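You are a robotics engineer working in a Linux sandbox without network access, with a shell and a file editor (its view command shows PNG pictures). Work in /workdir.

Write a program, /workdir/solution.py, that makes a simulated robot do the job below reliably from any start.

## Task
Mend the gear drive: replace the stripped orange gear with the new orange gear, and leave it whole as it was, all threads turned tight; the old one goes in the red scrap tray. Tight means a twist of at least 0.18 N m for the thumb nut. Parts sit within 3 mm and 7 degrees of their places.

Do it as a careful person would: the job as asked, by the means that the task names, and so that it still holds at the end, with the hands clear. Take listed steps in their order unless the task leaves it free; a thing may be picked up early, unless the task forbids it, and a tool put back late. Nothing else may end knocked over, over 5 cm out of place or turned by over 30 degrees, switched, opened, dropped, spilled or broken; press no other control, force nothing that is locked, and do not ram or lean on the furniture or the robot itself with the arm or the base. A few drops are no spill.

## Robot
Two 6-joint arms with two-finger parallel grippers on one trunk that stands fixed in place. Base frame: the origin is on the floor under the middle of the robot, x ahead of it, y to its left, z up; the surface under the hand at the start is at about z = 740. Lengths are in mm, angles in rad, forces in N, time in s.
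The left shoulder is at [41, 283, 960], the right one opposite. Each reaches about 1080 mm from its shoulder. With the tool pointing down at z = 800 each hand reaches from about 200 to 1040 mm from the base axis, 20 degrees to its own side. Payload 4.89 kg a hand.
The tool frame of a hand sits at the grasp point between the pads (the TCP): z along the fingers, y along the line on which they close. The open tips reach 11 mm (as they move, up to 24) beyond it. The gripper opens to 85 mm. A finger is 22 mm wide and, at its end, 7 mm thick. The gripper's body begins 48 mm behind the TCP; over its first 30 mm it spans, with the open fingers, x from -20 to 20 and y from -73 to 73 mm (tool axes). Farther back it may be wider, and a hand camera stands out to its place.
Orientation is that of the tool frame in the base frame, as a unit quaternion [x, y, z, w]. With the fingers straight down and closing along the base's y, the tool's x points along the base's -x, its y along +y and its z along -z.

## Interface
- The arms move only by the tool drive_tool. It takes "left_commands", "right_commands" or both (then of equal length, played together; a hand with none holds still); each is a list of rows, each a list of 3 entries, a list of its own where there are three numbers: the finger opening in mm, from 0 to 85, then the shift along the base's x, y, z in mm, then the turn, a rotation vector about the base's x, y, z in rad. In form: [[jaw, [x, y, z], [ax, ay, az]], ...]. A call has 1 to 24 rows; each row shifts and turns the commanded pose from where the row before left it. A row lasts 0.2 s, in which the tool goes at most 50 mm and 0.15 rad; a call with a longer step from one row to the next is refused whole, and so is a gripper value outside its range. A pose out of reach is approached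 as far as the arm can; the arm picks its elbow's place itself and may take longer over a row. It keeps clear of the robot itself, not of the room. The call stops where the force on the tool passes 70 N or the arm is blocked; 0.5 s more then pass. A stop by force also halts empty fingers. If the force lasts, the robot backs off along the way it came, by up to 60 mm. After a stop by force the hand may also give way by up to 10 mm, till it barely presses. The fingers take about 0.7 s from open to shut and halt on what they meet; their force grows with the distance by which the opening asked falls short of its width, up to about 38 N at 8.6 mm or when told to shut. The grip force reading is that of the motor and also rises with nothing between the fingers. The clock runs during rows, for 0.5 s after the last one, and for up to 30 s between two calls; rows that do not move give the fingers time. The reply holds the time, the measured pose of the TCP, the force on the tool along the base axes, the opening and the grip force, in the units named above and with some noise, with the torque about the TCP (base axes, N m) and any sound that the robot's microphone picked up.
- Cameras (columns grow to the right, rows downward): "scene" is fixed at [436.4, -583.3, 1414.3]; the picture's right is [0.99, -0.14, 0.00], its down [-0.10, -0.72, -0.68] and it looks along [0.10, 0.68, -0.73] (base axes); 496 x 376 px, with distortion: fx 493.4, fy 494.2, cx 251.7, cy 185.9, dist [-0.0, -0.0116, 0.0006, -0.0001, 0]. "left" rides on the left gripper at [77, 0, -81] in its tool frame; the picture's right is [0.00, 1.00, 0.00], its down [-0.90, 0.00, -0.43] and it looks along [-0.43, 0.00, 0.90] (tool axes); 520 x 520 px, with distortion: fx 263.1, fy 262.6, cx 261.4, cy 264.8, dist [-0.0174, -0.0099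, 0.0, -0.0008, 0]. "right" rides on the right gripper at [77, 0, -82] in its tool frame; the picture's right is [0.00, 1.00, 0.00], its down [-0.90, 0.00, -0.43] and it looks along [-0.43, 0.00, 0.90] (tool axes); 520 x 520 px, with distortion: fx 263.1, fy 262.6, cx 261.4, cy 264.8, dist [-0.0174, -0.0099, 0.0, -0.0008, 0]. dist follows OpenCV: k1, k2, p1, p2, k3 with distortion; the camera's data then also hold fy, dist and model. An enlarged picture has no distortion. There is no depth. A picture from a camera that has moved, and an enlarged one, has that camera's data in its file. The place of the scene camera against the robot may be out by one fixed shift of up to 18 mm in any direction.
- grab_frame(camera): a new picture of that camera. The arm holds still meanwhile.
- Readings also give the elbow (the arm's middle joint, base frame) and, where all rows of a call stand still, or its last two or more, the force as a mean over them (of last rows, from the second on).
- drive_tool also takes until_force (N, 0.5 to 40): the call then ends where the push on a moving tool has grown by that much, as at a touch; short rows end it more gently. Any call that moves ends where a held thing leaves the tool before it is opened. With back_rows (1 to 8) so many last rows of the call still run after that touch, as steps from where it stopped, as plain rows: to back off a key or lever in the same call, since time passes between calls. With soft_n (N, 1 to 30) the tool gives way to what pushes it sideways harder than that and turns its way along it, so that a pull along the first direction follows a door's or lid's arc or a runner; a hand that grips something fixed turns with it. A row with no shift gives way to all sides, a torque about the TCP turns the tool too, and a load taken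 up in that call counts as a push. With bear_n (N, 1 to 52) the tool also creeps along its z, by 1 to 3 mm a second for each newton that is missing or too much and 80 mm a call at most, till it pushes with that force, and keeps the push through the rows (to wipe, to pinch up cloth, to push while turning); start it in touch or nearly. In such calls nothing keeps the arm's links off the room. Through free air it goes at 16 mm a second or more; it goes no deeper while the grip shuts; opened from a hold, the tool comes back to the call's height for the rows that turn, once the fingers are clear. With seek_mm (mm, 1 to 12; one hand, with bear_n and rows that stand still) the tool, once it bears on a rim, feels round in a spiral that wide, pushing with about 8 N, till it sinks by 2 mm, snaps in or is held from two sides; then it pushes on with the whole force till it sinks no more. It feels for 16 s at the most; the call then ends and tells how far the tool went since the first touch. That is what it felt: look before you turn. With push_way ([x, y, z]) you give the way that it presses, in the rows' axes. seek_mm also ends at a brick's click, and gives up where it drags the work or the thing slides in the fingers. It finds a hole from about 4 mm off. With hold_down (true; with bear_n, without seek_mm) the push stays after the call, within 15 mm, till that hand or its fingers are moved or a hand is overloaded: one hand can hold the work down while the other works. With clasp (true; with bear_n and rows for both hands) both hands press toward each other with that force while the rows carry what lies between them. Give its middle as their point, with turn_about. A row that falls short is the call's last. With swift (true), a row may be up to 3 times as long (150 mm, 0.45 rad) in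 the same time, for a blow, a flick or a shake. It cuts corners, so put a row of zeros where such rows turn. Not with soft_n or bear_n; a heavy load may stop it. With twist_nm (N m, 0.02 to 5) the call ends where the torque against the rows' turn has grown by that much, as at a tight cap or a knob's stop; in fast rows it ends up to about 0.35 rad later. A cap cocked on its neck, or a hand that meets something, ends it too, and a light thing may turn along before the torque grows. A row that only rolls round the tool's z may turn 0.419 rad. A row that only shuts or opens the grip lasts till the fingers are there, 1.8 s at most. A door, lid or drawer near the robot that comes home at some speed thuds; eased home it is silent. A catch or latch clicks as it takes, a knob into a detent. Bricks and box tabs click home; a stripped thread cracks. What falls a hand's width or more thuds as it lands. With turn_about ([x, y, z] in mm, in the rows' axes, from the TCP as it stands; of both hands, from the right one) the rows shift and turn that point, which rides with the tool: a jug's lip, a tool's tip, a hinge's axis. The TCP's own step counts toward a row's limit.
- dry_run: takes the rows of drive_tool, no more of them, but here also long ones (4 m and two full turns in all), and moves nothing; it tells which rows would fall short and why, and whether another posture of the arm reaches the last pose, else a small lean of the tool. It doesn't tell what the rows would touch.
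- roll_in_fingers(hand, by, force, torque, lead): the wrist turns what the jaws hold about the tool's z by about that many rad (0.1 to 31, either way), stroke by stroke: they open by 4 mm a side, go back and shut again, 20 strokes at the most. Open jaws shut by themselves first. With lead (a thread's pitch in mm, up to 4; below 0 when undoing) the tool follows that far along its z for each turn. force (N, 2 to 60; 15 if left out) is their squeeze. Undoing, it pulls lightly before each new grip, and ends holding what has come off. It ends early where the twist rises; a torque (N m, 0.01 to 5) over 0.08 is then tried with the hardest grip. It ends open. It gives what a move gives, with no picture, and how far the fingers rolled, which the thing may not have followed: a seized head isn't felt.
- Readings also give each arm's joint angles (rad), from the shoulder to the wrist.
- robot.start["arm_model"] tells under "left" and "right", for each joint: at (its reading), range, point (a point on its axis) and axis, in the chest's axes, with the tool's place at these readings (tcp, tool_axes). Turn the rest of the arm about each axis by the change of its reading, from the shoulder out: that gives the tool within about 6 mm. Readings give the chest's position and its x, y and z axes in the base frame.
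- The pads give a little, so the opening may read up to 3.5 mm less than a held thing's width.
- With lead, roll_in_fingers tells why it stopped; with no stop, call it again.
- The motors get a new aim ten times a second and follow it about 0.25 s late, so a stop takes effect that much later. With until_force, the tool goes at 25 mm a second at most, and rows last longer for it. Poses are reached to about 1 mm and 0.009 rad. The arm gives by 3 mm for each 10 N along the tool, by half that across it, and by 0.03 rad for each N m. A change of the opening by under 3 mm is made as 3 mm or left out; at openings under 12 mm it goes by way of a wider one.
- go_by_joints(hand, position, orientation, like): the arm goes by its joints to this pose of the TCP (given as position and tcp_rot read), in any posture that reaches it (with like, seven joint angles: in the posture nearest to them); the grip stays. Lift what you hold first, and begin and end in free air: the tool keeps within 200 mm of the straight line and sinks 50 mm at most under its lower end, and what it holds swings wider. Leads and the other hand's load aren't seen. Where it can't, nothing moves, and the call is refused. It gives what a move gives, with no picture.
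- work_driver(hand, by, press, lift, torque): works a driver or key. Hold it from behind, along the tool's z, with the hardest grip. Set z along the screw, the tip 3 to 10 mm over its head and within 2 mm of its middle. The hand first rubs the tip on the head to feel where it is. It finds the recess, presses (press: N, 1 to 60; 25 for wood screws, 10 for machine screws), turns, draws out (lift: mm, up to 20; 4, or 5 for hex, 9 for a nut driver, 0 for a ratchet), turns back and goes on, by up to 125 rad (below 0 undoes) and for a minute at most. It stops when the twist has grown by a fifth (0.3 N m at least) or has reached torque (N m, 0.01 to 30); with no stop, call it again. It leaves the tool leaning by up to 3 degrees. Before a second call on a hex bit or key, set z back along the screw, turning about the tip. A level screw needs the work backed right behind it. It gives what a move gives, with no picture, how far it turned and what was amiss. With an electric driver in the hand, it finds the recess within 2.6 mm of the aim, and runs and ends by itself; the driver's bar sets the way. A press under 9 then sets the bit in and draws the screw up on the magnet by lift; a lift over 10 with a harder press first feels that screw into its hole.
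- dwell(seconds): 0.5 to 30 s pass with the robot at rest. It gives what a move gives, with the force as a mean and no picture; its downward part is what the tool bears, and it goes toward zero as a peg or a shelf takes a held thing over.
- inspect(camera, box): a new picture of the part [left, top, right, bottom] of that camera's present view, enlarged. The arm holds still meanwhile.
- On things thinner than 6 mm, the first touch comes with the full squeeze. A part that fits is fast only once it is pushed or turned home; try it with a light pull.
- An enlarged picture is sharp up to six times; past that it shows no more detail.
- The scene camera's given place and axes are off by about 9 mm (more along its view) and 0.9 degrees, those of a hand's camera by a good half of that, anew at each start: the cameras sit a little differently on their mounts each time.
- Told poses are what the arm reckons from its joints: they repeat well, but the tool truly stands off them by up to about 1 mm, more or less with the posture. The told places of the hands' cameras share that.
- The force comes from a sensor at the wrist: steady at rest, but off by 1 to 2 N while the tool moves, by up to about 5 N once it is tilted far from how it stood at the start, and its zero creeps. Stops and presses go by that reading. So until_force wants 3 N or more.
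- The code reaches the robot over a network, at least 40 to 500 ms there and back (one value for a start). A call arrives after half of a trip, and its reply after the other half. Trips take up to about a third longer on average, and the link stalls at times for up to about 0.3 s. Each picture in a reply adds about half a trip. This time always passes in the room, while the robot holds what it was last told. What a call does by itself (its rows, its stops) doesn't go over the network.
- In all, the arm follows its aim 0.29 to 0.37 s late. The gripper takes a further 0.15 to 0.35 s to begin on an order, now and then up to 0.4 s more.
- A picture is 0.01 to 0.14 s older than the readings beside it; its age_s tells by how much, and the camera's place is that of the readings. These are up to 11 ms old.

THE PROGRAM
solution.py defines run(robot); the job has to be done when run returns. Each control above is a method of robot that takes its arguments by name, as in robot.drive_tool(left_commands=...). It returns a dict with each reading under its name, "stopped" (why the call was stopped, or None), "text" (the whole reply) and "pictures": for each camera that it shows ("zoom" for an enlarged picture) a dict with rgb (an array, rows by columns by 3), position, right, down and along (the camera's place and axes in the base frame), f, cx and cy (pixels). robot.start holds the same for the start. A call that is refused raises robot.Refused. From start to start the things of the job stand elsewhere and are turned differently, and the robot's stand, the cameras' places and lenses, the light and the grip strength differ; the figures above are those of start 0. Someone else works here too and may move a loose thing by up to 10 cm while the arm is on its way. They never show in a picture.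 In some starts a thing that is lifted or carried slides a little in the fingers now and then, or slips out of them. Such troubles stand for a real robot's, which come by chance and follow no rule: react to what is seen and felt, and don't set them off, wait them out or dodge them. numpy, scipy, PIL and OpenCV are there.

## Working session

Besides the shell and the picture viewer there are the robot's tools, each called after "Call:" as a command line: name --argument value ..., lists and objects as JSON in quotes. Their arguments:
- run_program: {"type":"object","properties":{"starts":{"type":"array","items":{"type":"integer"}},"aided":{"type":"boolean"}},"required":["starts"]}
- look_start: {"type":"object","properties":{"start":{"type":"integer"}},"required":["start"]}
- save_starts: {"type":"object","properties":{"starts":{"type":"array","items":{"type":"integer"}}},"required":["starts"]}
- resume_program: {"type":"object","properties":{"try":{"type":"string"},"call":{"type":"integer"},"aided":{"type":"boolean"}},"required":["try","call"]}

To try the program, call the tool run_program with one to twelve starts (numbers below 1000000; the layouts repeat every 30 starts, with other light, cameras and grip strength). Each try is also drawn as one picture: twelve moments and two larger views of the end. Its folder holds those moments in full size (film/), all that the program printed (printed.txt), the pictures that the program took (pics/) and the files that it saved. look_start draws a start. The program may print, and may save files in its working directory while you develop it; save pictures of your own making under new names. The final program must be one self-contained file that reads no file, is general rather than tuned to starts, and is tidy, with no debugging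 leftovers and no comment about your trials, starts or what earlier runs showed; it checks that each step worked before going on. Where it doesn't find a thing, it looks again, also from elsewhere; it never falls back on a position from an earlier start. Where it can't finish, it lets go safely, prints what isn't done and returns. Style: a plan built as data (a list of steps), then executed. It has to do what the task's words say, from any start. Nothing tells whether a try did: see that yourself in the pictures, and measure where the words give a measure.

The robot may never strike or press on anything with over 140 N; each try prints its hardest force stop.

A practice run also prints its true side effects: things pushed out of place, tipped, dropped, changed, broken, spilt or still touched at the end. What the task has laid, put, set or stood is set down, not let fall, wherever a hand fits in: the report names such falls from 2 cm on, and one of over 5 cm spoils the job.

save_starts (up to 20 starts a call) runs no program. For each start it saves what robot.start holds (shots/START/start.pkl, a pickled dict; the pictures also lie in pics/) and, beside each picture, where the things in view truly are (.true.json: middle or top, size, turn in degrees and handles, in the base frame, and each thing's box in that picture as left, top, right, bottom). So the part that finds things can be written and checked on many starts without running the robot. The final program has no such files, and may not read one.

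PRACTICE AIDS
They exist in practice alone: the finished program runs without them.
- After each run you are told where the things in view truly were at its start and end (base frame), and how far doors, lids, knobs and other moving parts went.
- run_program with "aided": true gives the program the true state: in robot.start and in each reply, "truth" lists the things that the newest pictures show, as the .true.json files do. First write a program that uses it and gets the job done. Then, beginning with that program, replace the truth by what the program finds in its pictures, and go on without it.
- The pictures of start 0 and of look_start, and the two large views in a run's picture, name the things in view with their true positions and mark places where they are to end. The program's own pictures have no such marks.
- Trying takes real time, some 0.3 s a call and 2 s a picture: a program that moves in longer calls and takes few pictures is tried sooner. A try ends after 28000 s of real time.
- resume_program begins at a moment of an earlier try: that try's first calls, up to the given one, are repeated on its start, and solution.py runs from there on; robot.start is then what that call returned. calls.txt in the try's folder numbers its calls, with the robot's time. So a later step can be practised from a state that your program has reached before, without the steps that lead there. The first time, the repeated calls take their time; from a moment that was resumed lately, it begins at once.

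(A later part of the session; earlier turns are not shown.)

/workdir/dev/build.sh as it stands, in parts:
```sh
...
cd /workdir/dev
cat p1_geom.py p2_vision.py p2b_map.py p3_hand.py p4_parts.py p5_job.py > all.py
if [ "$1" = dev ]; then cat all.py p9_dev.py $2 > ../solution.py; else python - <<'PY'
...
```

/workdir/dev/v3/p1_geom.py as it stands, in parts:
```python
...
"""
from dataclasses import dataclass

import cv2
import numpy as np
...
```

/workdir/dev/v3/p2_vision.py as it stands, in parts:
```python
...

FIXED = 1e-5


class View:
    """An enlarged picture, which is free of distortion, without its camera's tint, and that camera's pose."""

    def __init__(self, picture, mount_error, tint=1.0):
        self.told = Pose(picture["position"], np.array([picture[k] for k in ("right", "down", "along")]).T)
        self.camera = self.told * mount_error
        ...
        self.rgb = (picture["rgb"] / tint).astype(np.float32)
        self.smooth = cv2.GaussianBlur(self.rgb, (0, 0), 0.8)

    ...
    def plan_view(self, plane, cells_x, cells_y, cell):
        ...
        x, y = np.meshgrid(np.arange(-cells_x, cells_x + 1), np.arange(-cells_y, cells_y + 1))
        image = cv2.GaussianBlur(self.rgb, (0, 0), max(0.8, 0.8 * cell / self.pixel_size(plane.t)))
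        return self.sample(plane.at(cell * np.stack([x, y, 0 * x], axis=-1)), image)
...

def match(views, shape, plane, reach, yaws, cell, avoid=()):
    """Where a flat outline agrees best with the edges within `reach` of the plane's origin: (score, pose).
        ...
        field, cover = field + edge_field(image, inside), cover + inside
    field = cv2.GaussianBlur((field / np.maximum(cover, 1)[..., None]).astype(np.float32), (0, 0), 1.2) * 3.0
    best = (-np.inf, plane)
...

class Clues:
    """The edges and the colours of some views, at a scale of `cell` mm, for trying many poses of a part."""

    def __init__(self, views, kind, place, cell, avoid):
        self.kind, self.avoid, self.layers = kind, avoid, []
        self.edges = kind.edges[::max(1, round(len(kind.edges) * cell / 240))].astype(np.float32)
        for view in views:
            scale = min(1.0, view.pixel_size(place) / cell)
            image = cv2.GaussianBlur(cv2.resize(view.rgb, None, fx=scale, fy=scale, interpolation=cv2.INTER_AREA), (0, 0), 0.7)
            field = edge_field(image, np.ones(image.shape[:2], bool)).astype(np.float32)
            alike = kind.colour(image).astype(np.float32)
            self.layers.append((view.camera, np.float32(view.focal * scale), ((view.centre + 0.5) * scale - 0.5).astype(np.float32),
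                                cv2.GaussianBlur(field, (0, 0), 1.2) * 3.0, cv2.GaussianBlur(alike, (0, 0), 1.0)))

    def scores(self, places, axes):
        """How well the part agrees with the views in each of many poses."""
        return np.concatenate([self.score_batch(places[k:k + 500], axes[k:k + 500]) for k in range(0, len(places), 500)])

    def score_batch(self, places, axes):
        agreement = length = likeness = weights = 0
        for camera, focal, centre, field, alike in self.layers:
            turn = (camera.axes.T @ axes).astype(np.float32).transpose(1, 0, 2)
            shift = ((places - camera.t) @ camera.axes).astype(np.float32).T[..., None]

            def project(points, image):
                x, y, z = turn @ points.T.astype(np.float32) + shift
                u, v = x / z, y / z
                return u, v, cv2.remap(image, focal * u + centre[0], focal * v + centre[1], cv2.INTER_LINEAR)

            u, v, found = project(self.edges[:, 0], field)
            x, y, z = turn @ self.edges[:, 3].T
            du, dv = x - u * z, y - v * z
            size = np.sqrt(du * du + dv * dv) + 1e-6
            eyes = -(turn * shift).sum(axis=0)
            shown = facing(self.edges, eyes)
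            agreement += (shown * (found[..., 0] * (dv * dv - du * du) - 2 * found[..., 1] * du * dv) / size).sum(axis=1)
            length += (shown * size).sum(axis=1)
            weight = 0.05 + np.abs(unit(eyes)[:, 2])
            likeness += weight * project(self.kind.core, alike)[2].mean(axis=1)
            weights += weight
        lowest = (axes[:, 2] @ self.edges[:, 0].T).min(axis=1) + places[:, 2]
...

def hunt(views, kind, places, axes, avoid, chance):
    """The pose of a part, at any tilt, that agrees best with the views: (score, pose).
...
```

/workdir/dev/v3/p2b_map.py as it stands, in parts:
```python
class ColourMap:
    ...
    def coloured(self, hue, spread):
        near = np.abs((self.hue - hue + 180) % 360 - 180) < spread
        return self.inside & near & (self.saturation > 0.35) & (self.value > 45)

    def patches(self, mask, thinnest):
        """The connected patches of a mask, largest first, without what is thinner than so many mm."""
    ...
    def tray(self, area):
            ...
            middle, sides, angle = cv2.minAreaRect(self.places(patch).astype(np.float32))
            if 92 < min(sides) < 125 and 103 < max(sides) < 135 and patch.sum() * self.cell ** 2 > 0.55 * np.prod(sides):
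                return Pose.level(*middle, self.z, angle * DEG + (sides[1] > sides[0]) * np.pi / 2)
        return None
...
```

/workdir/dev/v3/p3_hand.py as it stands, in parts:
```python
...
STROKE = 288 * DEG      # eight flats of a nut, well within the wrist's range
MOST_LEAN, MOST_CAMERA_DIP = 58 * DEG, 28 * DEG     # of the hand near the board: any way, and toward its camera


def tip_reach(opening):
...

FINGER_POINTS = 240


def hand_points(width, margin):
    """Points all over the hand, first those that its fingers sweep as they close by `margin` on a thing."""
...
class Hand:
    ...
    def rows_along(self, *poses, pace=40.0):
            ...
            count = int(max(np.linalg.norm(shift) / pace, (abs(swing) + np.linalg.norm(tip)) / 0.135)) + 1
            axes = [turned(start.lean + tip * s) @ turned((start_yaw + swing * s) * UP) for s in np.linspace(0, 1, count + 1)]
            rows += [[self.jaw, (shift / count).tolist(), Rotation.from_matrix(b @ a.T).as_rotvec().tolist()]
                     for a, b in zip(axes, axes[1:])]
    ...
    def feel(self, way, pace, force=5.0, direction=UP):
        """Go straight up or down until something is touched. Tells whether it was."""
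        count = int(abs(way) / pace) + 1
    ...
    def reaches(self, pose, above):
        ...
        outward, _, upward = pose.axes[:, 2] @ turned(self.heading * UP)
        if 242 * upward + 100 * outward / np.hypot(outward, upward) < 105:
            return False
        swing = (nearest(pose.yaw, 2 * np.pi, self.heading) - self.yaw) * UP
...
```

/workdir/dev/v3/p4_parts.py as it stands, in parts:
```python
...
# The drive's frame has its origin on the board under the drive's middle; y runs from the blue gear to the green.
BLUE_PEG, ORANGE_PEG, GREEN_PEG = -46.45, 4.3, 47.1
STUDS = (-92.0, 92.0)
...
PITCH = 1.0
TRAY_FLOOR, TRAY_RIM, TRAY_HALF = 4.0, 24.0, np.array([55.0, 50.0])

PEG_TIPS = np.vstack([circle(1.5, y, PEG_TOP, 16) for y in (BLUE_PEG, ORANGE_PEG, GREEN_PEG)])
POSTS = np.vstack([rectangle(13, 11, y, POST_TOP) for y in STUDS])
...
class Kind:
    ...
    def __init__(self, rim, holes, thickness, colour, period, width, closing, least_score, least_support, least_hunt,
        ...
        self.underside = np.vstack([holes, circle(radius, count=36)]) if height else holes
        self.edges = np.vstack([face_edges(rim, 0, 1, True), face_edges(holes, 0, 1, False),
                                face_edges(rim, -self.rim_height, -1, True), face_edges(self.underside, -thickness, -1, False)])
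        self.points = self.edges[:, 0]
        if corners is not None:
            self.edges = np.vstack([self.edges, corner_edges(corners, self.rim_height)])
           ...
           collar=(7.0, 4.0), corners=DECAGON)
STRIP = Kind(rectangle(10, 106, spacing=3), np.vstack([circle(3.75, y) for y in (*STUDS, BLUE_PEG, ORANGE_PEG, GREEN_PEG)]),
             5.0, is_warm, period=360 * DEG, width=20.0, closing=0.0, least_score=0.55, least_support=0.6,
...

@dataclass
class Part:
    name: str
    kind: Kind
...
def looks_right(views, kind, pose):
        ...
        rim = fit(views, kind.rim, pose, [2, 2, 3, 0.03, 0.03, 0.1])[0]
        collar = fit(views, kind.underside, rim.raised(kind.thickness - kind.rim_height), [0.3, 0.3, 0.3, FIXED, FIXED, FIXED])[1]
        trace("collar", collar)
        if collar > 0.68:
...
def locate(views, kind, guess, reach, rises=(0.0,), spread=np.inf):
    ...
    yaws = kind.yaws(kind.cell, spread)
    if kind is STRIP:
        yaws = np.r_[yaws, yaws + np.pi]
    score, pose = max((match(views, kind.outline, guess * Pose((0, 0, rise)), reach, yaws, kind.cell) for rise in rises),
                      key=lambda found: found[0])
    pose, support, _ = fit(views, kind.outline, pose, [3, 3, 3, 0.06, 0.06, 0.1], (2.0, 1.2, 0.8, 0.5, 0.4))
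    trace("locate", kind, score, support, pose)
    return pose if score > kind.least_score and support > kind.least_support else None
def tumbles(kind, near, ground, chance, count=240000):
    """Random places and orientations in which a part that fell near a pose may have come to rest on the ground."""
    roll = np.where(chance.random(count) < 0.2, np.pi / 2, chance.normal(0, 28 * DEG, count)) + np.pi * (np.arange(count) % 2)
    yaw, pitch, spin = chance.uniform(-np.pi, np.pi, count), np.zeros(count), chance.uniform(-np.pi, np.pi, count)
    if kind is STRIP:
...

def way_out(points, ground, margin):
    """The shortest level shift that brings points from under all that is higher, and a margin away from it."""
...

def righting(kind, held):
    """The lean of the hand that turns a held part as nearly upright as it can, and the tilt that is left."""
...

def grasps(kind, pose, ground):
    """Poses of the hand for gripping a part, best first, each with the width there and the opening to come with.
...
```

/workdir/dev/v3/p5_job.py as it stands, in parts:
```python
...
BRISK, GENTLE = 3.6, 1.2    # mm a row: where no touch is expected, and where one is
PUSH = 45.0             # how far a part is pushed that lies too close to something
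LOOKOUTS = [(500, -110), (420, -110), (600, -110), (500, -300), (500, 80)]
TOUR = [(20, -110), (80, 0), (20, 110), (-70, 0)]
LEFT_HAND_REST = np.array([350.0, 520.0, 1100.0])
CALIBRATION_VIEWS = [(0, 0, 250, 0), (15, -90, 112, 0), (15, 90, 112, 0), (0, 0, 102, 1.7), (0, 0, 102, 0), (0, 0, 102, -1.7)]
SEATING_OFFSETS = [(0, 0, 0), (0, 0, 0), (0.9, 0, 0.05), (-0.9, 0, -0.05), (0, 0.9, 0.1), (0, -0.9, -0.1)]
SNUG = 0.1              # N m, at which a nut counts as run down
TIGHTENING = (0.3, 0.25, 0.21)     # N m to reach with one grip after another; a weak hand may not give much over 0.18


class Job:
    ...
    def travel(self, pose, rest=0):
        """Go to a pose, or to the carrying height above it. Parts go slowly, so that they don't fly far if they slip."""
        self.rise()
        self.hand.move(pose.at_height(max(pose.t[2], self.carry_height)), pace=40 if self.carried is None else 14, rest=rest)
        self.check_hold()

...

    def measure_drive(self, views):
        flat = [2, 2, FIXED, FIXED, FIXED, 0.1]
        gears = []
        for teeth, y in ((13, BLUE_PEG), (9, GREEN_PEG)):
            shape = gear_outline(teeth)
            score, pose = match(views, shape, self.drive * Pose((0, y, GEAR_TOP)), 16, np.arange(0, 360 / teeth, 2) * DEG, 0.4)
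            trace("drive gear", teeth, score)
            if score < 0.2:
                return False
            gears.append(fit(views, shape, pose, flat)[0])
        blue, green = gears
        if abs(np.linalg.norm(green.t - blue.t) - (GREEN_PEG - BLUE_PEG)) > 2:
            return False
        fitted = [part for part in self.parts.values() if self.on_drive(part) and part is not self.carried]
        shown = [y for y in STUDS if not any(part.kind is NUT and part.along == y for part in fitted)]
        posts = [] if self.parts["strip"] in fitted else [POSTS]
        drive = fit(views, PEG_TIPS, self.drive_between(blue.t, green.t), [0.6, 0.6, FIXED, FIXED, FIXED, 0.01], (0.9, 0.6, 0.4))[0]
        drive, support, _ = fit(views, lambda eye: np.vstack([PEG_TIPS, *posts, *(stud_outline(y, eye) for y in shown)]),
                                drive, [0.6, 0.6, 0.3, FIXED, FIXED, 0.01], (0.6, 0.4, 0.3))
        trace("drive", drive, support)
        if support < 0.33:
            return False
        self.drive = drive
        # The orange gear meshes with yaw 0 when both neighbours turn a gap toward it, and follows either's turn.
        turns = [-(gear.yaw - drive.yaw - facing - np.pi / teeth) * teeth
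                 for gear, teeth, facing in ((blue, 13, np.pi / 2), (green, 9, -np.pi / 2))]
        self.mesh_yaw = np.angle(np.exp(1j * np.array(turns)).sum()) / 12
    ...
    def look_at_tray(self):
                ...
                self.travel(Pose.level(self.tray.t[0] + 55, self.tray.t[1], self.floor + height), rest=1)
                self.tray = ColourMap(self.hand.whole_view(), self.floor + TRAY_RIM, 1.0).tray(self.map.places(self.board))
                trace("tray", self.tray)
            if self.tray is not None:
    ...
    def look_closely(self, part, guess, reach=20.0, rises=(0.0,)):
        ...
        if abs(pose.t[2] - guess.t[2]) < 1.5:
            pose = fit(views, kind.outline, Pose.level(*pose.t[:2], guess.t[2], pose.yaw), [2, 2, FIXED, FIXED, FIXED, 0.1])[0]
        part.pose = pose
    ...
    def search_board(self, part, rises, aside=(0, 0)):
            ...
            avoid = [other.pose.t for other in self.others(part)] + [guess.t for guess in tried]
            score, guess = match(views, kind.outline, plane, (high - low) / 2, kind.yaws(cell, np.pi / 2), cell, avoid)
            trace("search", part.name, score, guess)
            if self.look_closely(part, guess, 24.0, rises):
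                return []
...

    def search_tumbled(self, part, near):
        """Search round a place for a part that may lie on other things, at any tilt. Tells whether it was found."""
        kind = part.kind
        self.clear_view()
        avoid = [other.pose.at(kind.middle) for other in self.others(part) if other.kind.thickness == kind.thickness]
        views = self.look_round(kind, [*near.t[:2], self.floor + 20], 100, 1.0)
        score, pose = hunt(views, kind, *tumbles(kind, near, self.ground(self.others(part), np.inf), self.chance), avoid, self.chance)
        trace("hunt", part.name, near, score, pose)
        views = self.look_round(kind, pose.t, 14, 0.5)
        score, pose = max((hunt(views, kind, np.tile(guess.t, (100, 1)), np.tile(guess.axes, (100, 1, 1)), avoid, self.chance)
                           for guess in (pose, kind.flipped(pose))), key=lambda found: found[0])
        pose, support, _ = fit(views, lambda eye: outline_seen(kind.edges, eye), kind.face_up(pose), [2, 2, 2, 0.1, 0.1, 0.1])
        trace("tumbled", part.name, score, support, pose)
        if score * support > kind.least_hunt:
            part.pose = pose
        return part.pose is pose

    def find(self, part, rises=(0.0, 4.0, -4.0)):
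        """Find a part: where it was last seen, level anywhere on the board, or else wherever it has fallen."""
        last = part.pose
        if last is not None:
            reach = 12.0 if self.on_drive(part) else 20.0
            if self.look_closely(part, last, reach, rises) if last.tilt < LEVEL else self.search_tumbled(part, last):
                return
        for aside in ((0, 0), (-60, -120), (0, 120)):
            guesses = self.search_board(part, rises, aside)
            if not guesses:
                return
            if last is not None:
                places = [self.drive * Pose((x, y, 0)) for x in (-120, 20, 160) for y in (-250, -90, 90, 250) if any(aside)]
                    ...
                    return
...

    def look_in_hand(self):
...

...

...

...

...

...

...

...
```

```bash
cd /workdir/dev; cat > e5.py <<'E'
from ed import *
# ---------------- vision
f='p2_vision.py'
block(f,'class Clues:','def hunt(','''class Clues:
    """The edges and the colours of some views, at a scale of `cell` mm, for trying many poses of a part."""

    def __init__(self, views, kind, place, cell, avoid):
        self.kind, self.avoid, self.layers = kind, avoid, []
        self.edges = kind.edges[::max(1, round(len(kind.edges) * cell / 240))].astype(np.float32)
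        for view in views:
            scale = min(1.0, view.pixel_size(place) / cell)
            image = blurred(cv2.resize(view.rgb, None, fx=scale, fy=scale, interpolation=cv2.INTER_AREA), 0.7)
            field = blurred(edge_field(image, np.ones(image.shape[:2], bool)), 1.2) * 3.0
            centre = ((view.centre + 0.5) * scale - 0.5).astype(np.float32)
            alike = blurred(kind.colour(image), 1.0)
            self.layers.append((view.camera, np.float32(view.focal * scale), centre, field, alike))

    def scores(self, places, axes):
        """How well the part agrees with the views in each of many poses."""
        batches = [slice(first, first + 500) for first in range(0, len(places), 500)]
        return np.concatenate([self.score_batch(places[batch], axes[batch]) for batch in batches])

    def score_batch(self, places, axes):
        agreement = length = likeness = weights = 0
        for camera, focal, centre, field, alike in self.layers:
            turn = (camera.axes.T @ axes).astype(np.float32).transpose(1, 0, 2)
            shift = ((places - camera.t) @ camera.axes).astype(np.float32).T[..., None]

            def project(points, image):
                x, y, z = turn @ points.T.astype(np.float32) + shift
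                u, v = x / z, y / z
                return u, v, cv2.remap(image, focal * u + centre[0], focal * v + centre[1], cv2.INTER_LINEAR)

            u, v, found = project(self.edges[:, 0], field)
            x, y, z = turn @ self.edges[:, 3].T
            du, dv = x - u * z, y - v * z
            size = np.sqrt(du * du + dv * dv) + 1e-6
            eyes = -(turn * shift).sum(axis=0)
            shown = facing(self.edges, eyes)
            aligned = (found[..., 0] * (dv * dv - du * du) - 2 * found[..., 1] * du * dv) / size
            agreement += (shown * aligned).sum(axis=1)
            length += (shown * size).sum(axis=1)
            weight = 0.05 + np.abs(unit(eyes)[:, 2])
            likeness += weight * project(self.kind.core, alike)[2].mean(axis=1)
            weights += weight
        lowest = (axes[:, 2] @ self.edges[:, 0].T).min(axis=1) + places[:, 2]
        possible = lowest > TABLE_TOP - 3
        for place in self.avoid:
            possible &= np.linalg.norm(places + axes @ self.kind.middle - place, axis=1) > 10
        agreement /= np.sqrt((length + 1) * len(self.layers) * len(self.edges) / 2)
        return possible * agreement * likeness / weights


''')
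sub(f,'''FIXED = 1e-5

''','''FIXED = 1e-5
FLAT = [2, 2, FIXED, FIXED, FIXED, 0.1]     # the freedom of a part that lies level at a known height


def blurred(image, pixels):
    return cv2.GaussianBlur(image.astype(np.float32), (0, 0), pixels)

''')
sub(f,'cv2.GaussianBlur(self.rgb, (0, 0), 0.8)','blurred(self.rgb, 0.8)')
sub(f,'cv2.GaussianBlur(self.rgb, (0, 0), max(0.8, 0.8 * cell / self.pixel_size(plane.t)))','blurred(self.rgb, 0.8 * max(1.0, cell / self.pixel_size(plane.t)))')
sub(f,'cv2.GaussianBlur((field / np.maximum(cover, 1)[..., None]).astype(np.float32), (0, 0), 1.2) * 3.0','blurred(field / np.maximum(cover, 1)[..., None], 1.2) * 3.0')
# ---------------- map
f='p2b_map.py'
sub(f,'''            if 92 < min(sides) < 125 and 103 < max(sides) < 135 and patch.sum() * self.cell ** 2 > 0.55 * np.prod(sides):
''','''            filled = patch.sum() * self.cell ** 2 > 0.55 * np.prod(sides)
            if filled and 92 < min(sides) < 125 and 103 < max(sides) < 135:
''')
sub(f,'''    def patches(self, mask, thinnest):''','''    def colourful(self):
        return self.inside & (self.saturation > 0.35) & (self.value > 45)

    def patches(self, mask, thinnest):''')
sub(f,'''        near = np.abs((self.hue - hue + 180) % 360 - 180) < spread
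        return self.inside & near & (self.saturation > 0.35) & (self.value > 45)
''','''        return self.colourful() & (np.abs((self.hue - hue + 180) % 360 - 180) < spread)
''')
# ---------------- hand
f='p3_hand.py'
sub(f,'''            axes = [turned(start.lean + tip * s) @ turned((start_yaw + swing * s) * UP) for s in np.linspace(0, 1, count + 1)]
''','''            axes = [turned(start.lean + tip * share) @ turned((start_yaw + swing * share) * UP)
                    for share in np.linspace(0, 1, count + 1)]
''')
sub(f,'''MOST_LEAN, MOST_CAMERA_DIP = 58 * DEG, 28 * DEG     # of the hand near the board: any way, and toward its camera
''','''MOST_LEAN, MOST_CAMERA_DIP = 58 * DEG, 28 * DEG     # of the hand near the board: any way, and toward its camera
FINGER_POINTS = 240     # how many of the hand's points lie on its fingers
''')
sub(f,'''FINGER_POINTS = 240


''','')
sub(f,'''        """Go straight up or down until something is touched. Tells whether it was."""''','''        """Go straight, up or down if no direction is given, until something is touched. Tells whether it was."""''')
sub(f,'''        if 242 * upward + 100 * outward / np.hypot(outward, upward) < 105:
''','''        wrist_height = 242 * upward + 100 * outward / np.hypot(outward, upward)
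        if wrist_height < 105:
''')
# ---------------- parts
f='p4_parts.py'
sub(f,'''        self.edges = np.vstack([face_edges(rim, 0, 1, True), face_edges(holes, 0, 1, False),
                                face_edges(rim, -self.rim_height, -1, True), face_edges(self.underside, -thickness, -1, False)])
''','''        self.edges = np.vstack([face_edges(rim, 0, 1, True), face_edges(holes, 0, 1, False),
                                face_edges(rim, -self.rim_height, -1, True),
                                face_edges(self.underside, -thickness, -1, False)])
''')
sub(f,'''BLUE_PEG, ORANGE_PEG, GREEN_PEG = -46.45, 4.3, 47.1''','''PEGS = BLUE_PEG, ORANGE_PEG, GREEN_PEG = -46.45, 4.3, 47.1''')
sub(f,'for y in (BLUE_PEG, ORANGE_PEG, GREEN_PEG)','for y in PEGS',2)
block(f,'STRIP = Kind(','\n\n@dataclass','''STRIP = Kind(rectangle(10, 106, spacing=3), np.vstack([circle(3.75, y) for y in STUDS + PEGS]), 5.0, is_warm,
             period=360 * DEG, width=20.0, closing=0.0, least_score=0.55, least_support=0.6, least_hunt=0.25, cell=0.6)
''')
sub(f,'''        collar = fit(views, kind.underside, rim.raised(kind.thickness - kind.rim_height), [0.3, 0.3, 0.3, FIXED, FIXED, FIXED])[1]
''','''        over_rim = rim.raised(kind.thickness - kind.rim_height)
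        collar = fit(views, kind.underside, over_rim, [0.3, 0.3, 0.3, FIXED, FIXED, FIXED])[1]
''')
sub(f,'''    score, pose = max((match(views, kind.outline, guess * Pose((0, 0, rise)), reach, yaws, kind.cell) for rise in rises),
                      key=lambda found: found[0])
''','''    score, pose = best_of(match(views, kind.outline, guess * Pose((0, 0, rise)), reach, yaws, kind.cell)
                          for rise in rises)
''')
sub('p2_vision.py','''def match(views,''','''def best_of(finds):
    """Of some pairs (score, pose), that with the highest score."""
    return max(finds, key=lambda find: find[0])


def match(views,''')
sub(f,'''    roll = np.where(chance.random(count) < 0.2, np.pi / 2, chance.normal(0, 28 * DEG, count)) + np.pi * (np.arange(count) % 2)
''','''    on_edge, upside_down = chance.random(count) < 0.2, np.arange(count) % 2
    roll = np.where(on_edge, np.pi / 2, chance.normal(0, 28 * DEG, count)) + np.pi * upside_down
''')
block(f,'def way_out(','def righting','''def way_out(points, ground):
    """The shortest level shift that brings points from under all that is higher."""
    for shift in (distance * way for distance in range(0, 100, 3) for way in circle(1, count=16)[:, 1]):
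        if (ground(points + shift) < points[:, 2]).all():
            return shift
    return np.zeros(3)


''')
block(f,'def grasps(',None,'''def approaches(kind, pose):
    """The orientations in which the hand can close on a part, at the places where it can, each with a cost."""
    for place, across, by_faces in kind.holds():
        across = pose.axes @ across
        for follow in (0.0, 0.5, 1.0) if abs(across[2]) > 0.1 else (0.0,):
            line = unit(across * [1, 1, follow] + 1e-9)
            askew = np.arccos(min(line @ across, 1.0))
            if askew > 50 * DEG or abs(line[2]) > 0.7:
                continue
            for y, lean in product((line, -line), (0, 8, 15, 22, 40, -15, -28)):
                z = unit(UP - y[2] * y)
                frame = Pose(pose.at(place), np.array([np.cross(y, z), y, z]).T @ turned([0, lean * DEG, 0]))
                if abs(frame.yaw) < MOST_YAW:
                    cost = (frame.tilt / 8 + askew / 15 + righting(kind, frame.inverse() * pose)[1] / 3) / DEG
                    yield frame, cost + abs(place[1]) / 12 + 3 * by_faces + (frame.yaw - EASY_YAW) ** 2 / 4


def grasps(kind, pose, ground):
    """Poses of the hand for gripping a part, best first, each with the width there and the opening to come with.

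    A good grasp is upright, reaches deep and leaves room round the hand.
    """
    body = pose.at(kind.points)
    overlaps = np.arange(min(kind.thickness + 1.8, 12.5), 1.9, -0.4)
    choices = []
    for frame, cost in approaches(kind, pose):
        between = frame.inverse().at(body)
        between = between[np.abs(between[:, 0]) < 11]
        sides = between[:, 1].min(), between[:, 1].max()
        width = sides[1] - sides[0]
        top = min(np.percentile(between[np.abs(between[:, 1] - side) < 0.8, 2], 75) for side in sides)
        flush = frame * Pose((0, np.mean(sides), top + tip_reach(width)))
        for margin in (7.0, 3.0):
            points = flush.at(hand_points(width, margin)) - overlaps[:, None, None] * frame.axes[:, 2]
            clear = (points[..., 2] - ground(points)).min(axis=1) > 0.7
            if clear.any():
                deepest = clear.argmax()
                crowded = sum((points[deepest, :, 2] < ground(points[deepest], room)).any() for room in (2, 4, 8))
                choices.append((cost + 0.2 * deepest + 0.8 * crowded + (margin < 7),
                                flush * Pose((0, 0, -overlaps[deepest])), width, width + 2 * margin))
    return [choice[1:] for choice in sorted(choices, key=lambda choice: choice[0])]


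def pushes(kind, pose, ground, firm):
    """Where the shut finger tips can begin to push a part, and which way, so that it can be gripped afterwards.

    The hand keeps clear of all of `ground`, and the part of what stands `firm`.
    """
    body = pose.at(kind.points)
    for turn in pose.yaw + 30 * DEG * np.arange(12):
        frame = Pose.level(*body[:, :2].mean(axis=0), 0, turn)
        way = frame.axes[:, 1]
        path = np.linspace(0, PUSH, 12)[:, None, None] * way
        seen = frame.inverse().at(body)
        _, along, heights = seen[np.abs(seen[:, 0]) < 11].T
        start = Pose.level(*frame.at([0, along.min() - 11, 0]), nearest(turn, np.pi, EASY_YAW))
        points = start.at(hand_points(0, 0)) + path
        start = start.raised((ground(points, 2) - points[..., 2]).max() + 1)
        catches = start.t[2] - tip_reach(0) < heights[along < along.min() + 3].max() - 2
        slides = (firm(body + path, -4) < body[:, 2] + 2.5).all()
        if catches and slides and grasps(kind, Pose(pose.t + PUSH * way, pose.axes), ground):
            yield start, way
''')
sub(f,'''TRAY_FLOOR, TRAY_RIM, TRAY_HALF = 4.0, 24.0, np.array([55.0, 50.0])
''','''TRAY_FLOOR, TRAY_RIM, TRAY_HALF = 4.0, 24.0, np.array([55.0, 50.0])
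PUSH = 45.0             # how far a part is pushed that lies too close to something
''')
sub('p3_hand.py','''FINGER_POINTS = 240 ''','''EASY_YAW, MOST_YAW = 0.1, 2.2
FINGER_POINTS = 240 ''')
sub('p1_geom.py','from dataclasses import dataclass\n','from dataclasses import dataclass\nfrom itertools import product\n')
# ---------------- job
f='p5_job.py'
sub(f,'PUSH = 45.0             # how far a part is pushed that lies too close to something\n','')
block(f,'LOOKOUTS = ','SNUG =','''LEFT_HAND_REST = np.array([350.0, 520.0, 1100.0])
LOOKOUTS = [(500, -110), (420, -110), (600, -110), (500, -300), (500, 80)]      # to look down at the table from
TOUR = [(20, -110), (80, 0), (20, 110), (-70, 0)]       # from a place, to see it from all sides
CALIBRATION_VIEWS = [(0, 0, 250, 0), (15, -90, 112, 0), (15, 90, 112, 0),       # x, y, z and yaw, from a part
                     (0, 0, 102, 1.7), (0, 0, 102, 0), (0, 0, 102, -1.7)]
SEATING_OFFSETS = [(0, 0, 0), (0, 0, 0), (0.9, 0, 0.05), (-0.9, 0, -0.05), (0, 0.9, 0.1), (0, -0.9, -0.1)]
''')
sub(f,'''        """Go to a pose, or to the carrying height above it. Parts go slowly, so that they don't fly far if they slip."""
        self.rise()
        self.hand.move(pose.at_height(max(pose.t[2], self.carry_height)), pace=40 if self.carried is None else 14, rest=rest)
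''','''        """Go to a pose, or to the carrying height above it."""
        self.rise()
        pace = 40 if self.carried is None else 14       # slowly, so that a part that slips does not fly far
        self.hand.move(pose.at_height(max(pose.t[2], self.carry_height)), pace=pace, rest=rest)
''')
block(f,'    def measure_drive(','        trace("drive", drive','''    def measure_drive(self, views):
        """Fit the drive's pose to its two fixed gears, then to its pegs, posts and studs. Tells whether it fits."""
        gears = []
        for teeth, y in ((13, BLUE_PEG), (9, GREEN_PEG)):
            shape, yaws = gear_outline(teeth), np.arange(0, 360 / teeth, 2) * DEG
            score, pose = match(views, shape, self.drive * Pose((0, y, GEAR_TOP)), 16, yaws, 0.4)
            trace("drive gear", teeth, score)
            if score < 0.2:
                return False
            gears.append(fit(views, shape, pose, FLAT)[0])
        blue, green = gears
        if abs(np.linalg.norm(green.t - blue.t) - (GREEN_PEG - BLUE_PEG)) > 2:
            return False
        fitted = [part for part in self.parts.values() if self.on_drive(part) and part is not self.carried]
        bare_studs = [y for y in STUDS if not any(part.kind is NUT and part.along == y for part in fitted)]
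        posts = [] if self.parts["strip"] in fitted else [POSTS]

        def landmarks(eye):
            return np.vstack([PEG_TIPS, *posts, *(stud_outline(y, eye) for y in bare_studs)])

        drive = self.drive_between(blue.t, green.t)
        drive = fit(views, PEG_TIPS, drive, [0.6, 0.6, FIXED, FIXED, FIXED, 0.01], (0.9, 0.6, 0.4))[0]
        drive, support, _ = fit(views, landmarks, drive, [0.6, 0.6, 0.3, FIXED, FIXED, 0.01], (0.6, 0.4, 0.3))
''')
sub(f,'''        turns = [-(gear.yaw - drive.yaw - facing - np.pi / teeth) * teeth
                 for gear, teeth, facing in''','''        turns = [-(gear.yaw - drive.yaw - toward - np.pi / teeth) * teeth
                 for gear, teeth, toward in''')
sub(f,'''                self.tray = ColourMap(self.hand.whole_view(), self.floor + TRAY_RIM, 1.0).tray(self.map.places(self.board))
''','''                colours = ColourMap(self.hand.whole_view(), self.floor + TRAY_RIM, 1.0)
                self.tray = colours.tray(self.map.places(self.board))
''')
sub(f,'pose.yaw), [2, 2, FIXED, FIXED, FIXED, 0.1])[0]','pose.yaw), FLAT)[0]')
sub(f,'''            score, guess = match(views, kind.outline, plane, (high - low) / 2, kind.yaws(cell, np.pi / 2), cell, avoid)
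            trace("search", part.name, score, guess)
''','''            _, guess = match(views, kind.outline, plane, (high - low) / 2, kind.yaws(cell, np.pi / 2), cell, avoid)
            trace("search", part.name, _, guess)
''')
block(f,'    def search_tumbled(','    # ---- picking up','''    def search_tumbled(self, part, near):
        """Search round a place for a part that may lie on other things, at any tilt. Tells whether it was found."""
        kind, others = part.kind, self.others(part)
        self.clear_view()
        avoid = [other.pose.at(kind.middle) for other in others if other.kind.thickness == kind.thickness]
        views = self.look_round(kind, [*near.t[:2], self.floor + 20], 100, 1.0)
        places, axes = tumbles(kind, near, self.ground(others, np.inf), self.chance)
        _, pose = hunt(views, kind, places, axes, avoid, self.chance)
        trace("hunt", part.name, near, _, pose)
        views = self.look_round(kind, pose.t, 14, 0.5)
        score, pose = best_of(hunt(views, kind, np.array([guess.t] * 100), np.array([guess.axes] * 100), avoid,
                                   self.chance) for guess in (pose, kind.flipped(pose)))
        pose, support, _ = fit(views, lambda eye: outline_seen(kind.edges, eye), kind.face_up(pose),
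                               [2, 2, 2, 0.1, 0.1, 0.1])
        trace("tumbled", part.name, score, support, pose)
        if score * support > kind.least_hunt:
            part.pose = pose
        return part.pose is pose

    def find(self, part, rises=(0.0, 4.0, -4.0)):
        """Find a part: where it was last seen, level anywhere on the board, or else wherever it has fallen."""
        last = part.pose
        if last is not None:
            reach = 12.0 if self.on_drive(part) else 20.0
            if self.look_closely(part, last, reach, rises) if last.tilt < LEVEL else self.search_tumbled(part, last):
                return
        for aside in ((0, 0), (-60, -120), (0, 120)):
            guesses = self.search_board(part, rises, aside)
            if not guesses:
                return
            if last is not None:
                all_over = product((-120, 20, 160), (-250, -90, 90, 250)) if any(aside) else ()
                places = sorted((self.drive * Pose((x, y, 0)) for x, y in all_over),
                                key=lambda place: np.linalg.norm(place.t - last.t))
                if any(self.search_tumbled(part, near) for near in (last, guesses[0], *places)):
                    return
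        raise Lost(f"the {part.name} is nowhere to be seen")

    def look_in_hand(self):
        """Measure how the carried part sits between the fingers. Tells whether it is seen to be held squarely."""
        self.check_hold()
        kind = self.carried.kind
        guess = self.hand.pose * self.held
        looks = ((5.0, (0.0, -2.5)), (14.0, (0.0, -3.0, 3.0, -6.0, 6.0, -9.0))) if self.holds_squarely() else ()
        for reach, rises in looks:
            views = self.views_of(kind, guess, reach + 2)
            pose = locate(views, kind, guess, reach, rises, 2 * DEG if kind is STRIP else np.inf)
            if pose is not None:
                self.held = self.hand.pose_in(views[0]).inverse() * pose
                trace("held", self.carried.name, self.held, self.hand.gap)
                return self.holds_squarely()
        self.hand.drive(self.hand.rest(1))
        self.check_hold()
        return False

''')
sub(f,'''        return self.held.tilt < 25 * DEG and np.linalg.norm(self.held.t[:2]) < 12 and self.held_gap > 0.65 * self.carried.kind.width
''','''        by_rim = self.held_gap > 0.65 * self.carried.kind.width
        return by_rim and self.held.tilt < 25 * DEG and np.linalg.norm(self.held.t[:2]) < 12
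''')
sub(f,'''        grasp, width, hand.jaw = choice
        before''','''        grasp, width, opening = choice
        hand.jaw = opening
        before''')
sub(f,'hand.grip(choice[2])','hand.grip(opening)')
sub(f,'+ 12 * UP, ground, 0)','+ 12 * UP, ground)')
block(f,'    def push_clear(','    def take(','''    def push_clear(self, part, ground):
        """Push a part along with the shut finger tips, to where the fingers can get round it."""
        hand = self.hand
        for start, way in pushes(part.kind, part.pose, ground, self.ground([], np.inf)):
            if hand.reaches(start, self.carry_height):
                hand.jaw = 0.0
                self.travel(start)
                self.lower(hand.pose.t[2] - start.t[2])
                hand.feel(PUSH + 4, 2, force=5, direction=way)
                trace("pushed", part.name, start, way, hand.pose)
                part.pose = Pose(part.pose.t + PUSH * way, part.pose.axes)
                return

''')
sub(f,'''        yaws = site.yaw - np.arctan2(-length[0], length[1]) + np.pi * np.arange(-2, 3) if kind is STRIP \\
            else np.array([0.0, self.hand.heading - 1.4, self.hand.heading + 1.4])
        for yaw in sorted(yaws[np.abs(yaws) < 2.2], key=lambda yaw: abs(yaw - 0.1)):
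''','''        if kind is STRIP:
            yaws = site.yaw - np.arctan2(-length[0], length[1]) + np.pi * np.arange(-2, 3)
        else:
            yaws = np.array([0.0, self.hand.heading - 1.4, self.hand.heading + 1.4])
        for yaw in sorted(yaws[np.abs(yaws) < MOST_YAW], key=lambda yaw: abs(yaw - EASY_YAW)):
''')
block(f,'    def put_on_board(','    # ---- turning a nut','''    def has_room(self, hand, ground):
        """Whether, with the hand in a pose, only its finger tips or the carried part come down on the ground."""
        own = hand.at(hand_points(self.hand.gap, 6))
        points = np.vstack([own, (hand * self.held).at(self.carried.kind.points) + UP])
        points[:, 2] += max(0.0, self.floor - points[:, 2].min())
        body_first = FINGER_POINTS <= points[:, 2].argmin() < len(own)
        return not body_first and (points[:, 2] >= ground(points, 4) - 0.1).all()

    def put_on_board(self):
        """Set the carried part down on the best free site that the arm reaches."""
        part = self.carried
        ground = self.ground(self.others(part))
        for site in self.sites(part):
            for hand in self.laying_poses(site):
                if self.has_room(hand, ground) and self.hand.reaches(hand.raised(-10), self.carry_height):
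                    self.taken |= self.map.covered_by([site.t], 10)
                    self.set_down(hand, site.t[2])
                    return
        raise Trouble(f"there is no room on the board for the {part.name}")

''')
sub(f,'''        if hand.pose.t[2] > self.floor + height + 12 and not self.look_closely(nut, nut.pose, 12.0, (0.0, 3.0, -3.0, 6.0, -6.0)):
            raise Trouble(f"the {nut.name} is not on its stud")
''','''        if hand.pose.t[2] > self.floor + height + 12:
            self.find(nut, (0.0, 3.0, -3.0, 6.0, -6.0))
        if not self.on_drive(nut):
            raise Trouble(f"the {nut.name} is not on its stud")
''')
sub(f,'''                if colours.read(colours.coloured(0, 181), pose.at(lattice(range(-20, 21, 2), range(-30, 31, 2), 0))).mean() > 0.02:
''','''                under_hand = pose.at(lattice(range(-20, 21, 2), range(-30, 31, 2), 0))
                if colours.read(colours.colourful(), under_hand).mean() > 0.02:
''')
block(f,'        pose, support, error = fit(views, part.kind.outline, guess.nudged','        trace("calibrated"','''        guess, error = guess.nudged(np.r_[rough[:2], 0, 0, 0, 0]), Pose().nudged(rough[2:])
        pose, support, error = fit(views, part.kind.outline, guess, [5, 5, FIXED, FIXED, FIXED, 0.1],
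                                   (2, 1.5, 1, 0.7, 0.5, 0.5), error)
''')
sub(f,'nearest(self.tray.yaw + np.pi / 2, np.pi, 0.1)','nearest(self.tray.yaw + np.pi / 2, np.pi, EASY_YAW)')
block(f,'''        self.check_scrapped(name)

''','    def seat(','''        if not self.seen_in_tray(part):
            raise Trouble(f"the {name} is not in the tray")

    def seen_in_tray(self, part):
        self.find(part)
        self.look_at_tray()
        return self.in_tray(part)

    def check_scrapped(self, name):
        """See that a part still lies in the tray, and put it back if it does not."""
        if self.carried is not None or not self.seen_in_tray(self.parts[name]):
            self.scrap(name)

''')
sub(f,'''        grip_height = TIGHT_NUT_TOP + 12.5
''','''        if self.carried is not None or not self.on_drive(nut):
            self.put_on(name)
        grip_height = TIGHT_NUT_TOP + 12.5
''')
sub(f,'''            if pose is None or np.linalg.norm(pose.t - home.t) > 2.5 or pose.tilt > LEVEL or \\
                    (part.kind is STRIP and abs((home.inverse() * pose).yaw) > 3 * DEG):
                raise Trouble(f"the {part.name} is not in its place")
''','''            if pose is None or np.linalg.norm(pose.t - home.t) > 2.5 or pose.tilt > LEVEL:
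                raise Trouble(f"the {part.name} is not in its place")
            if part.kind is STRIP and abs((home.inverse() * pose).yaw) > 3 * DEG:
                raise Trouble(f"the {part.name} is the wrong way round")
''')
sub(f,'''        return part.pose is not None and part.pose.t[2] > self.floor + 30 and \\
            np.linalg.norm(part.pose.t[:2] - self.drive.at([0, part.along, 0])[:2]) < 6
''','''        if part.pose is None or part.pose.t[2] < self.floor + 30:
            return False
        return np.linalg.norm(part.pose.t[:2] - self.drive.at([0, part.along, 0])[:2]) < 6
''')
E
python e5.py; ./build.sh final; python lint.py; grep -n "PEGS" p4_parts.py
```

```text
1703 /workdir/solution.py
once: ['__mul__', '__call__']
attr never read: set()
unknown: {'product'}
6:PEGS = BLUE_PEG, ORANGE_PEG, GREEN_PEG = -46.45, 4.3, 47.1
14:PEG_TIPS = np.vstack([circle(1.5, y, PEG_TOP, 16) for y in PEGS])
26:             *((3, y, PEG_TOP) for y in PEGS), *((3, y, STUD_TOP) for y in STUDS)]
87:STRIP = Kind(rectangle(10, 106, spacing=3), np.vstack([circle(3.75, y) for y in STUDS + PEGS]), 5.0, is_warm,
```

```bash
cd /workdir/dev; cat > e6.py <<'E'
from ed import *
f='p5_job.py'
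sub(f,'''            except (Trouble, robot.Refused) as trouble:
''','''            except Exception as trouble:    # a Trouble, a refused call, or a picture that cannot be worked out
                trace("exception", type(trouble).__name__, "" if isinstance(trouble, Trouble) else traceback.format_exc())
''')
sub(f,'except (Trouble, self.robot.Refused):','except Exception:')
sub(f,'except (Trouble, self.robot.Refused) as trouble:','except Exception as trouble:')
E
python e6.py; sed -i "s/{'np',/{'product','np',/" lint.py; ./build.sh final; python lint.py; sed -n 1,30p ../solution.py; ./build.sh dev; python w6.py; python w5.py | head -3; python - <<'E'
import sys; sys.path.insert(0,'/workdir/dev')
from lab import *
import numpy as np
new=load('p1_geom.py','p2_vision.py','p2b_map.py','p3_hand.py','p4_parts.py'); old=load(*['v3/'+p for p in ('p1_geom.py','p2_vision.py','p2b_map.py','p3_hand.py','p4_parts.py')])
rng=np.random.default_rng(1)
for k in ('NUT','STRIP','NEW_GEAR'):
  for t in range(4):
    rv=rng.normal(0,[.5,.5,1])*(t>0); r=[]
    if k=='STRIP': rv[0]*=.05
    for g in (old,new):
        p=g['Pose']((400,0,775),g['turned'](rv)); gr=lambda pts,m=0: np.full(pts.shape[:-1],748.)
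        c=g['grasps'](g[k],p,gr); r.append(np.array([np.r_[x[0].t,x[1:]] for x in c]))
    print(k,len(r[0]),len(r[1]),np.abs(r[0]-r[1]).max() if len(r[0]) else '')
E
```

```text
1703 /workdir/solution.py
once: ['__mul__', '__call__']
attr never read: set()
unknown: set()
"""Mend the gear drive with the right hand, guided by that hand's camera.

Lengths are in mm and angles in rad. The job is the list PLAN at the end of this file.
"""
from dataclasses import dataclass
from itertools import product

import cv2
import numpy as np
from scipy.spatial.transform import Rotation

UP = np.array([0.0, 0.0, 1.0])
DEG = np.pi / 180
TABLE_TOP = 740.0


class Trouble(Exception):
    """A step did not work out."""


class Lost(Trouble):
    """A part was not found by a search of the whole place."""


# ---------------------------------------------------------------- geometry

def turned(vector):
    return Rotation.from_rotvec(vector).as_matrix()


1775 /workdir/solution.py
first nut (392.4 -175.8 762.8 y67 l-0,-0)
second nut (412.1 -24.4 762.8 y-16 l-0,-0)
strip (431.6 -105.4 756.4 y-0 l-0,-24)
old gear (495.7 123.5 760.8 y-150 l0,0)
new gear (489.2 -107.3 786.6 y1 l-0,0)
0
travel (432.5 -222.4 778.8 y-0 l0,0)
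pushed strip (432.5 -222.4 778.8 y-0 l0,0) [1.23368654e-04 9.99999992e-01 0.00000000e+00] (400.0 -100.0 850.0 y0 l0,0)
(431.6 -60.4 756.4 y-0 l-0,-24)
(432.6 31.6 773.1 y90 l-0,-0) 20.32288480809666 34.32288480809666
(432.6 31.6 773.1 y-90 l-0,-0) 20.32288480809666 34.32288480809666
(432.6 31.6 773.1 y90 l-0,-0) 20.32288480809666 26.32288480809666
017_start30 [1.   0.94 0.84] [302. 690.] 41356 205 103 96 True
017_start32 [1.   1.   0.97] [296. 678.] 40584 174 72 95 True
017_start33 [1.   0.95 0.88] [290. 668.] 39348 193 101 93 True
NUT 98 98 0.0
NUT 261 261 0.0
NUT 238 238 0.0
NUT 154 154 0.0
STRIP 252 252 0.0
STRIP 252 252 0.0
STRIP 756 756 0.0
STRIP 368 368 0.0
NEW_GEAR 112 112 0.0
NEW_GEAR 266 266 0.0
NEW_GEAR 162 162 0.0
NEW_GEAR 250 250 0.0
```

```bash
cd /workdir/dev; ./build.sh dev x_drop.py
```

```text
1820 /workdir/solution.py
```

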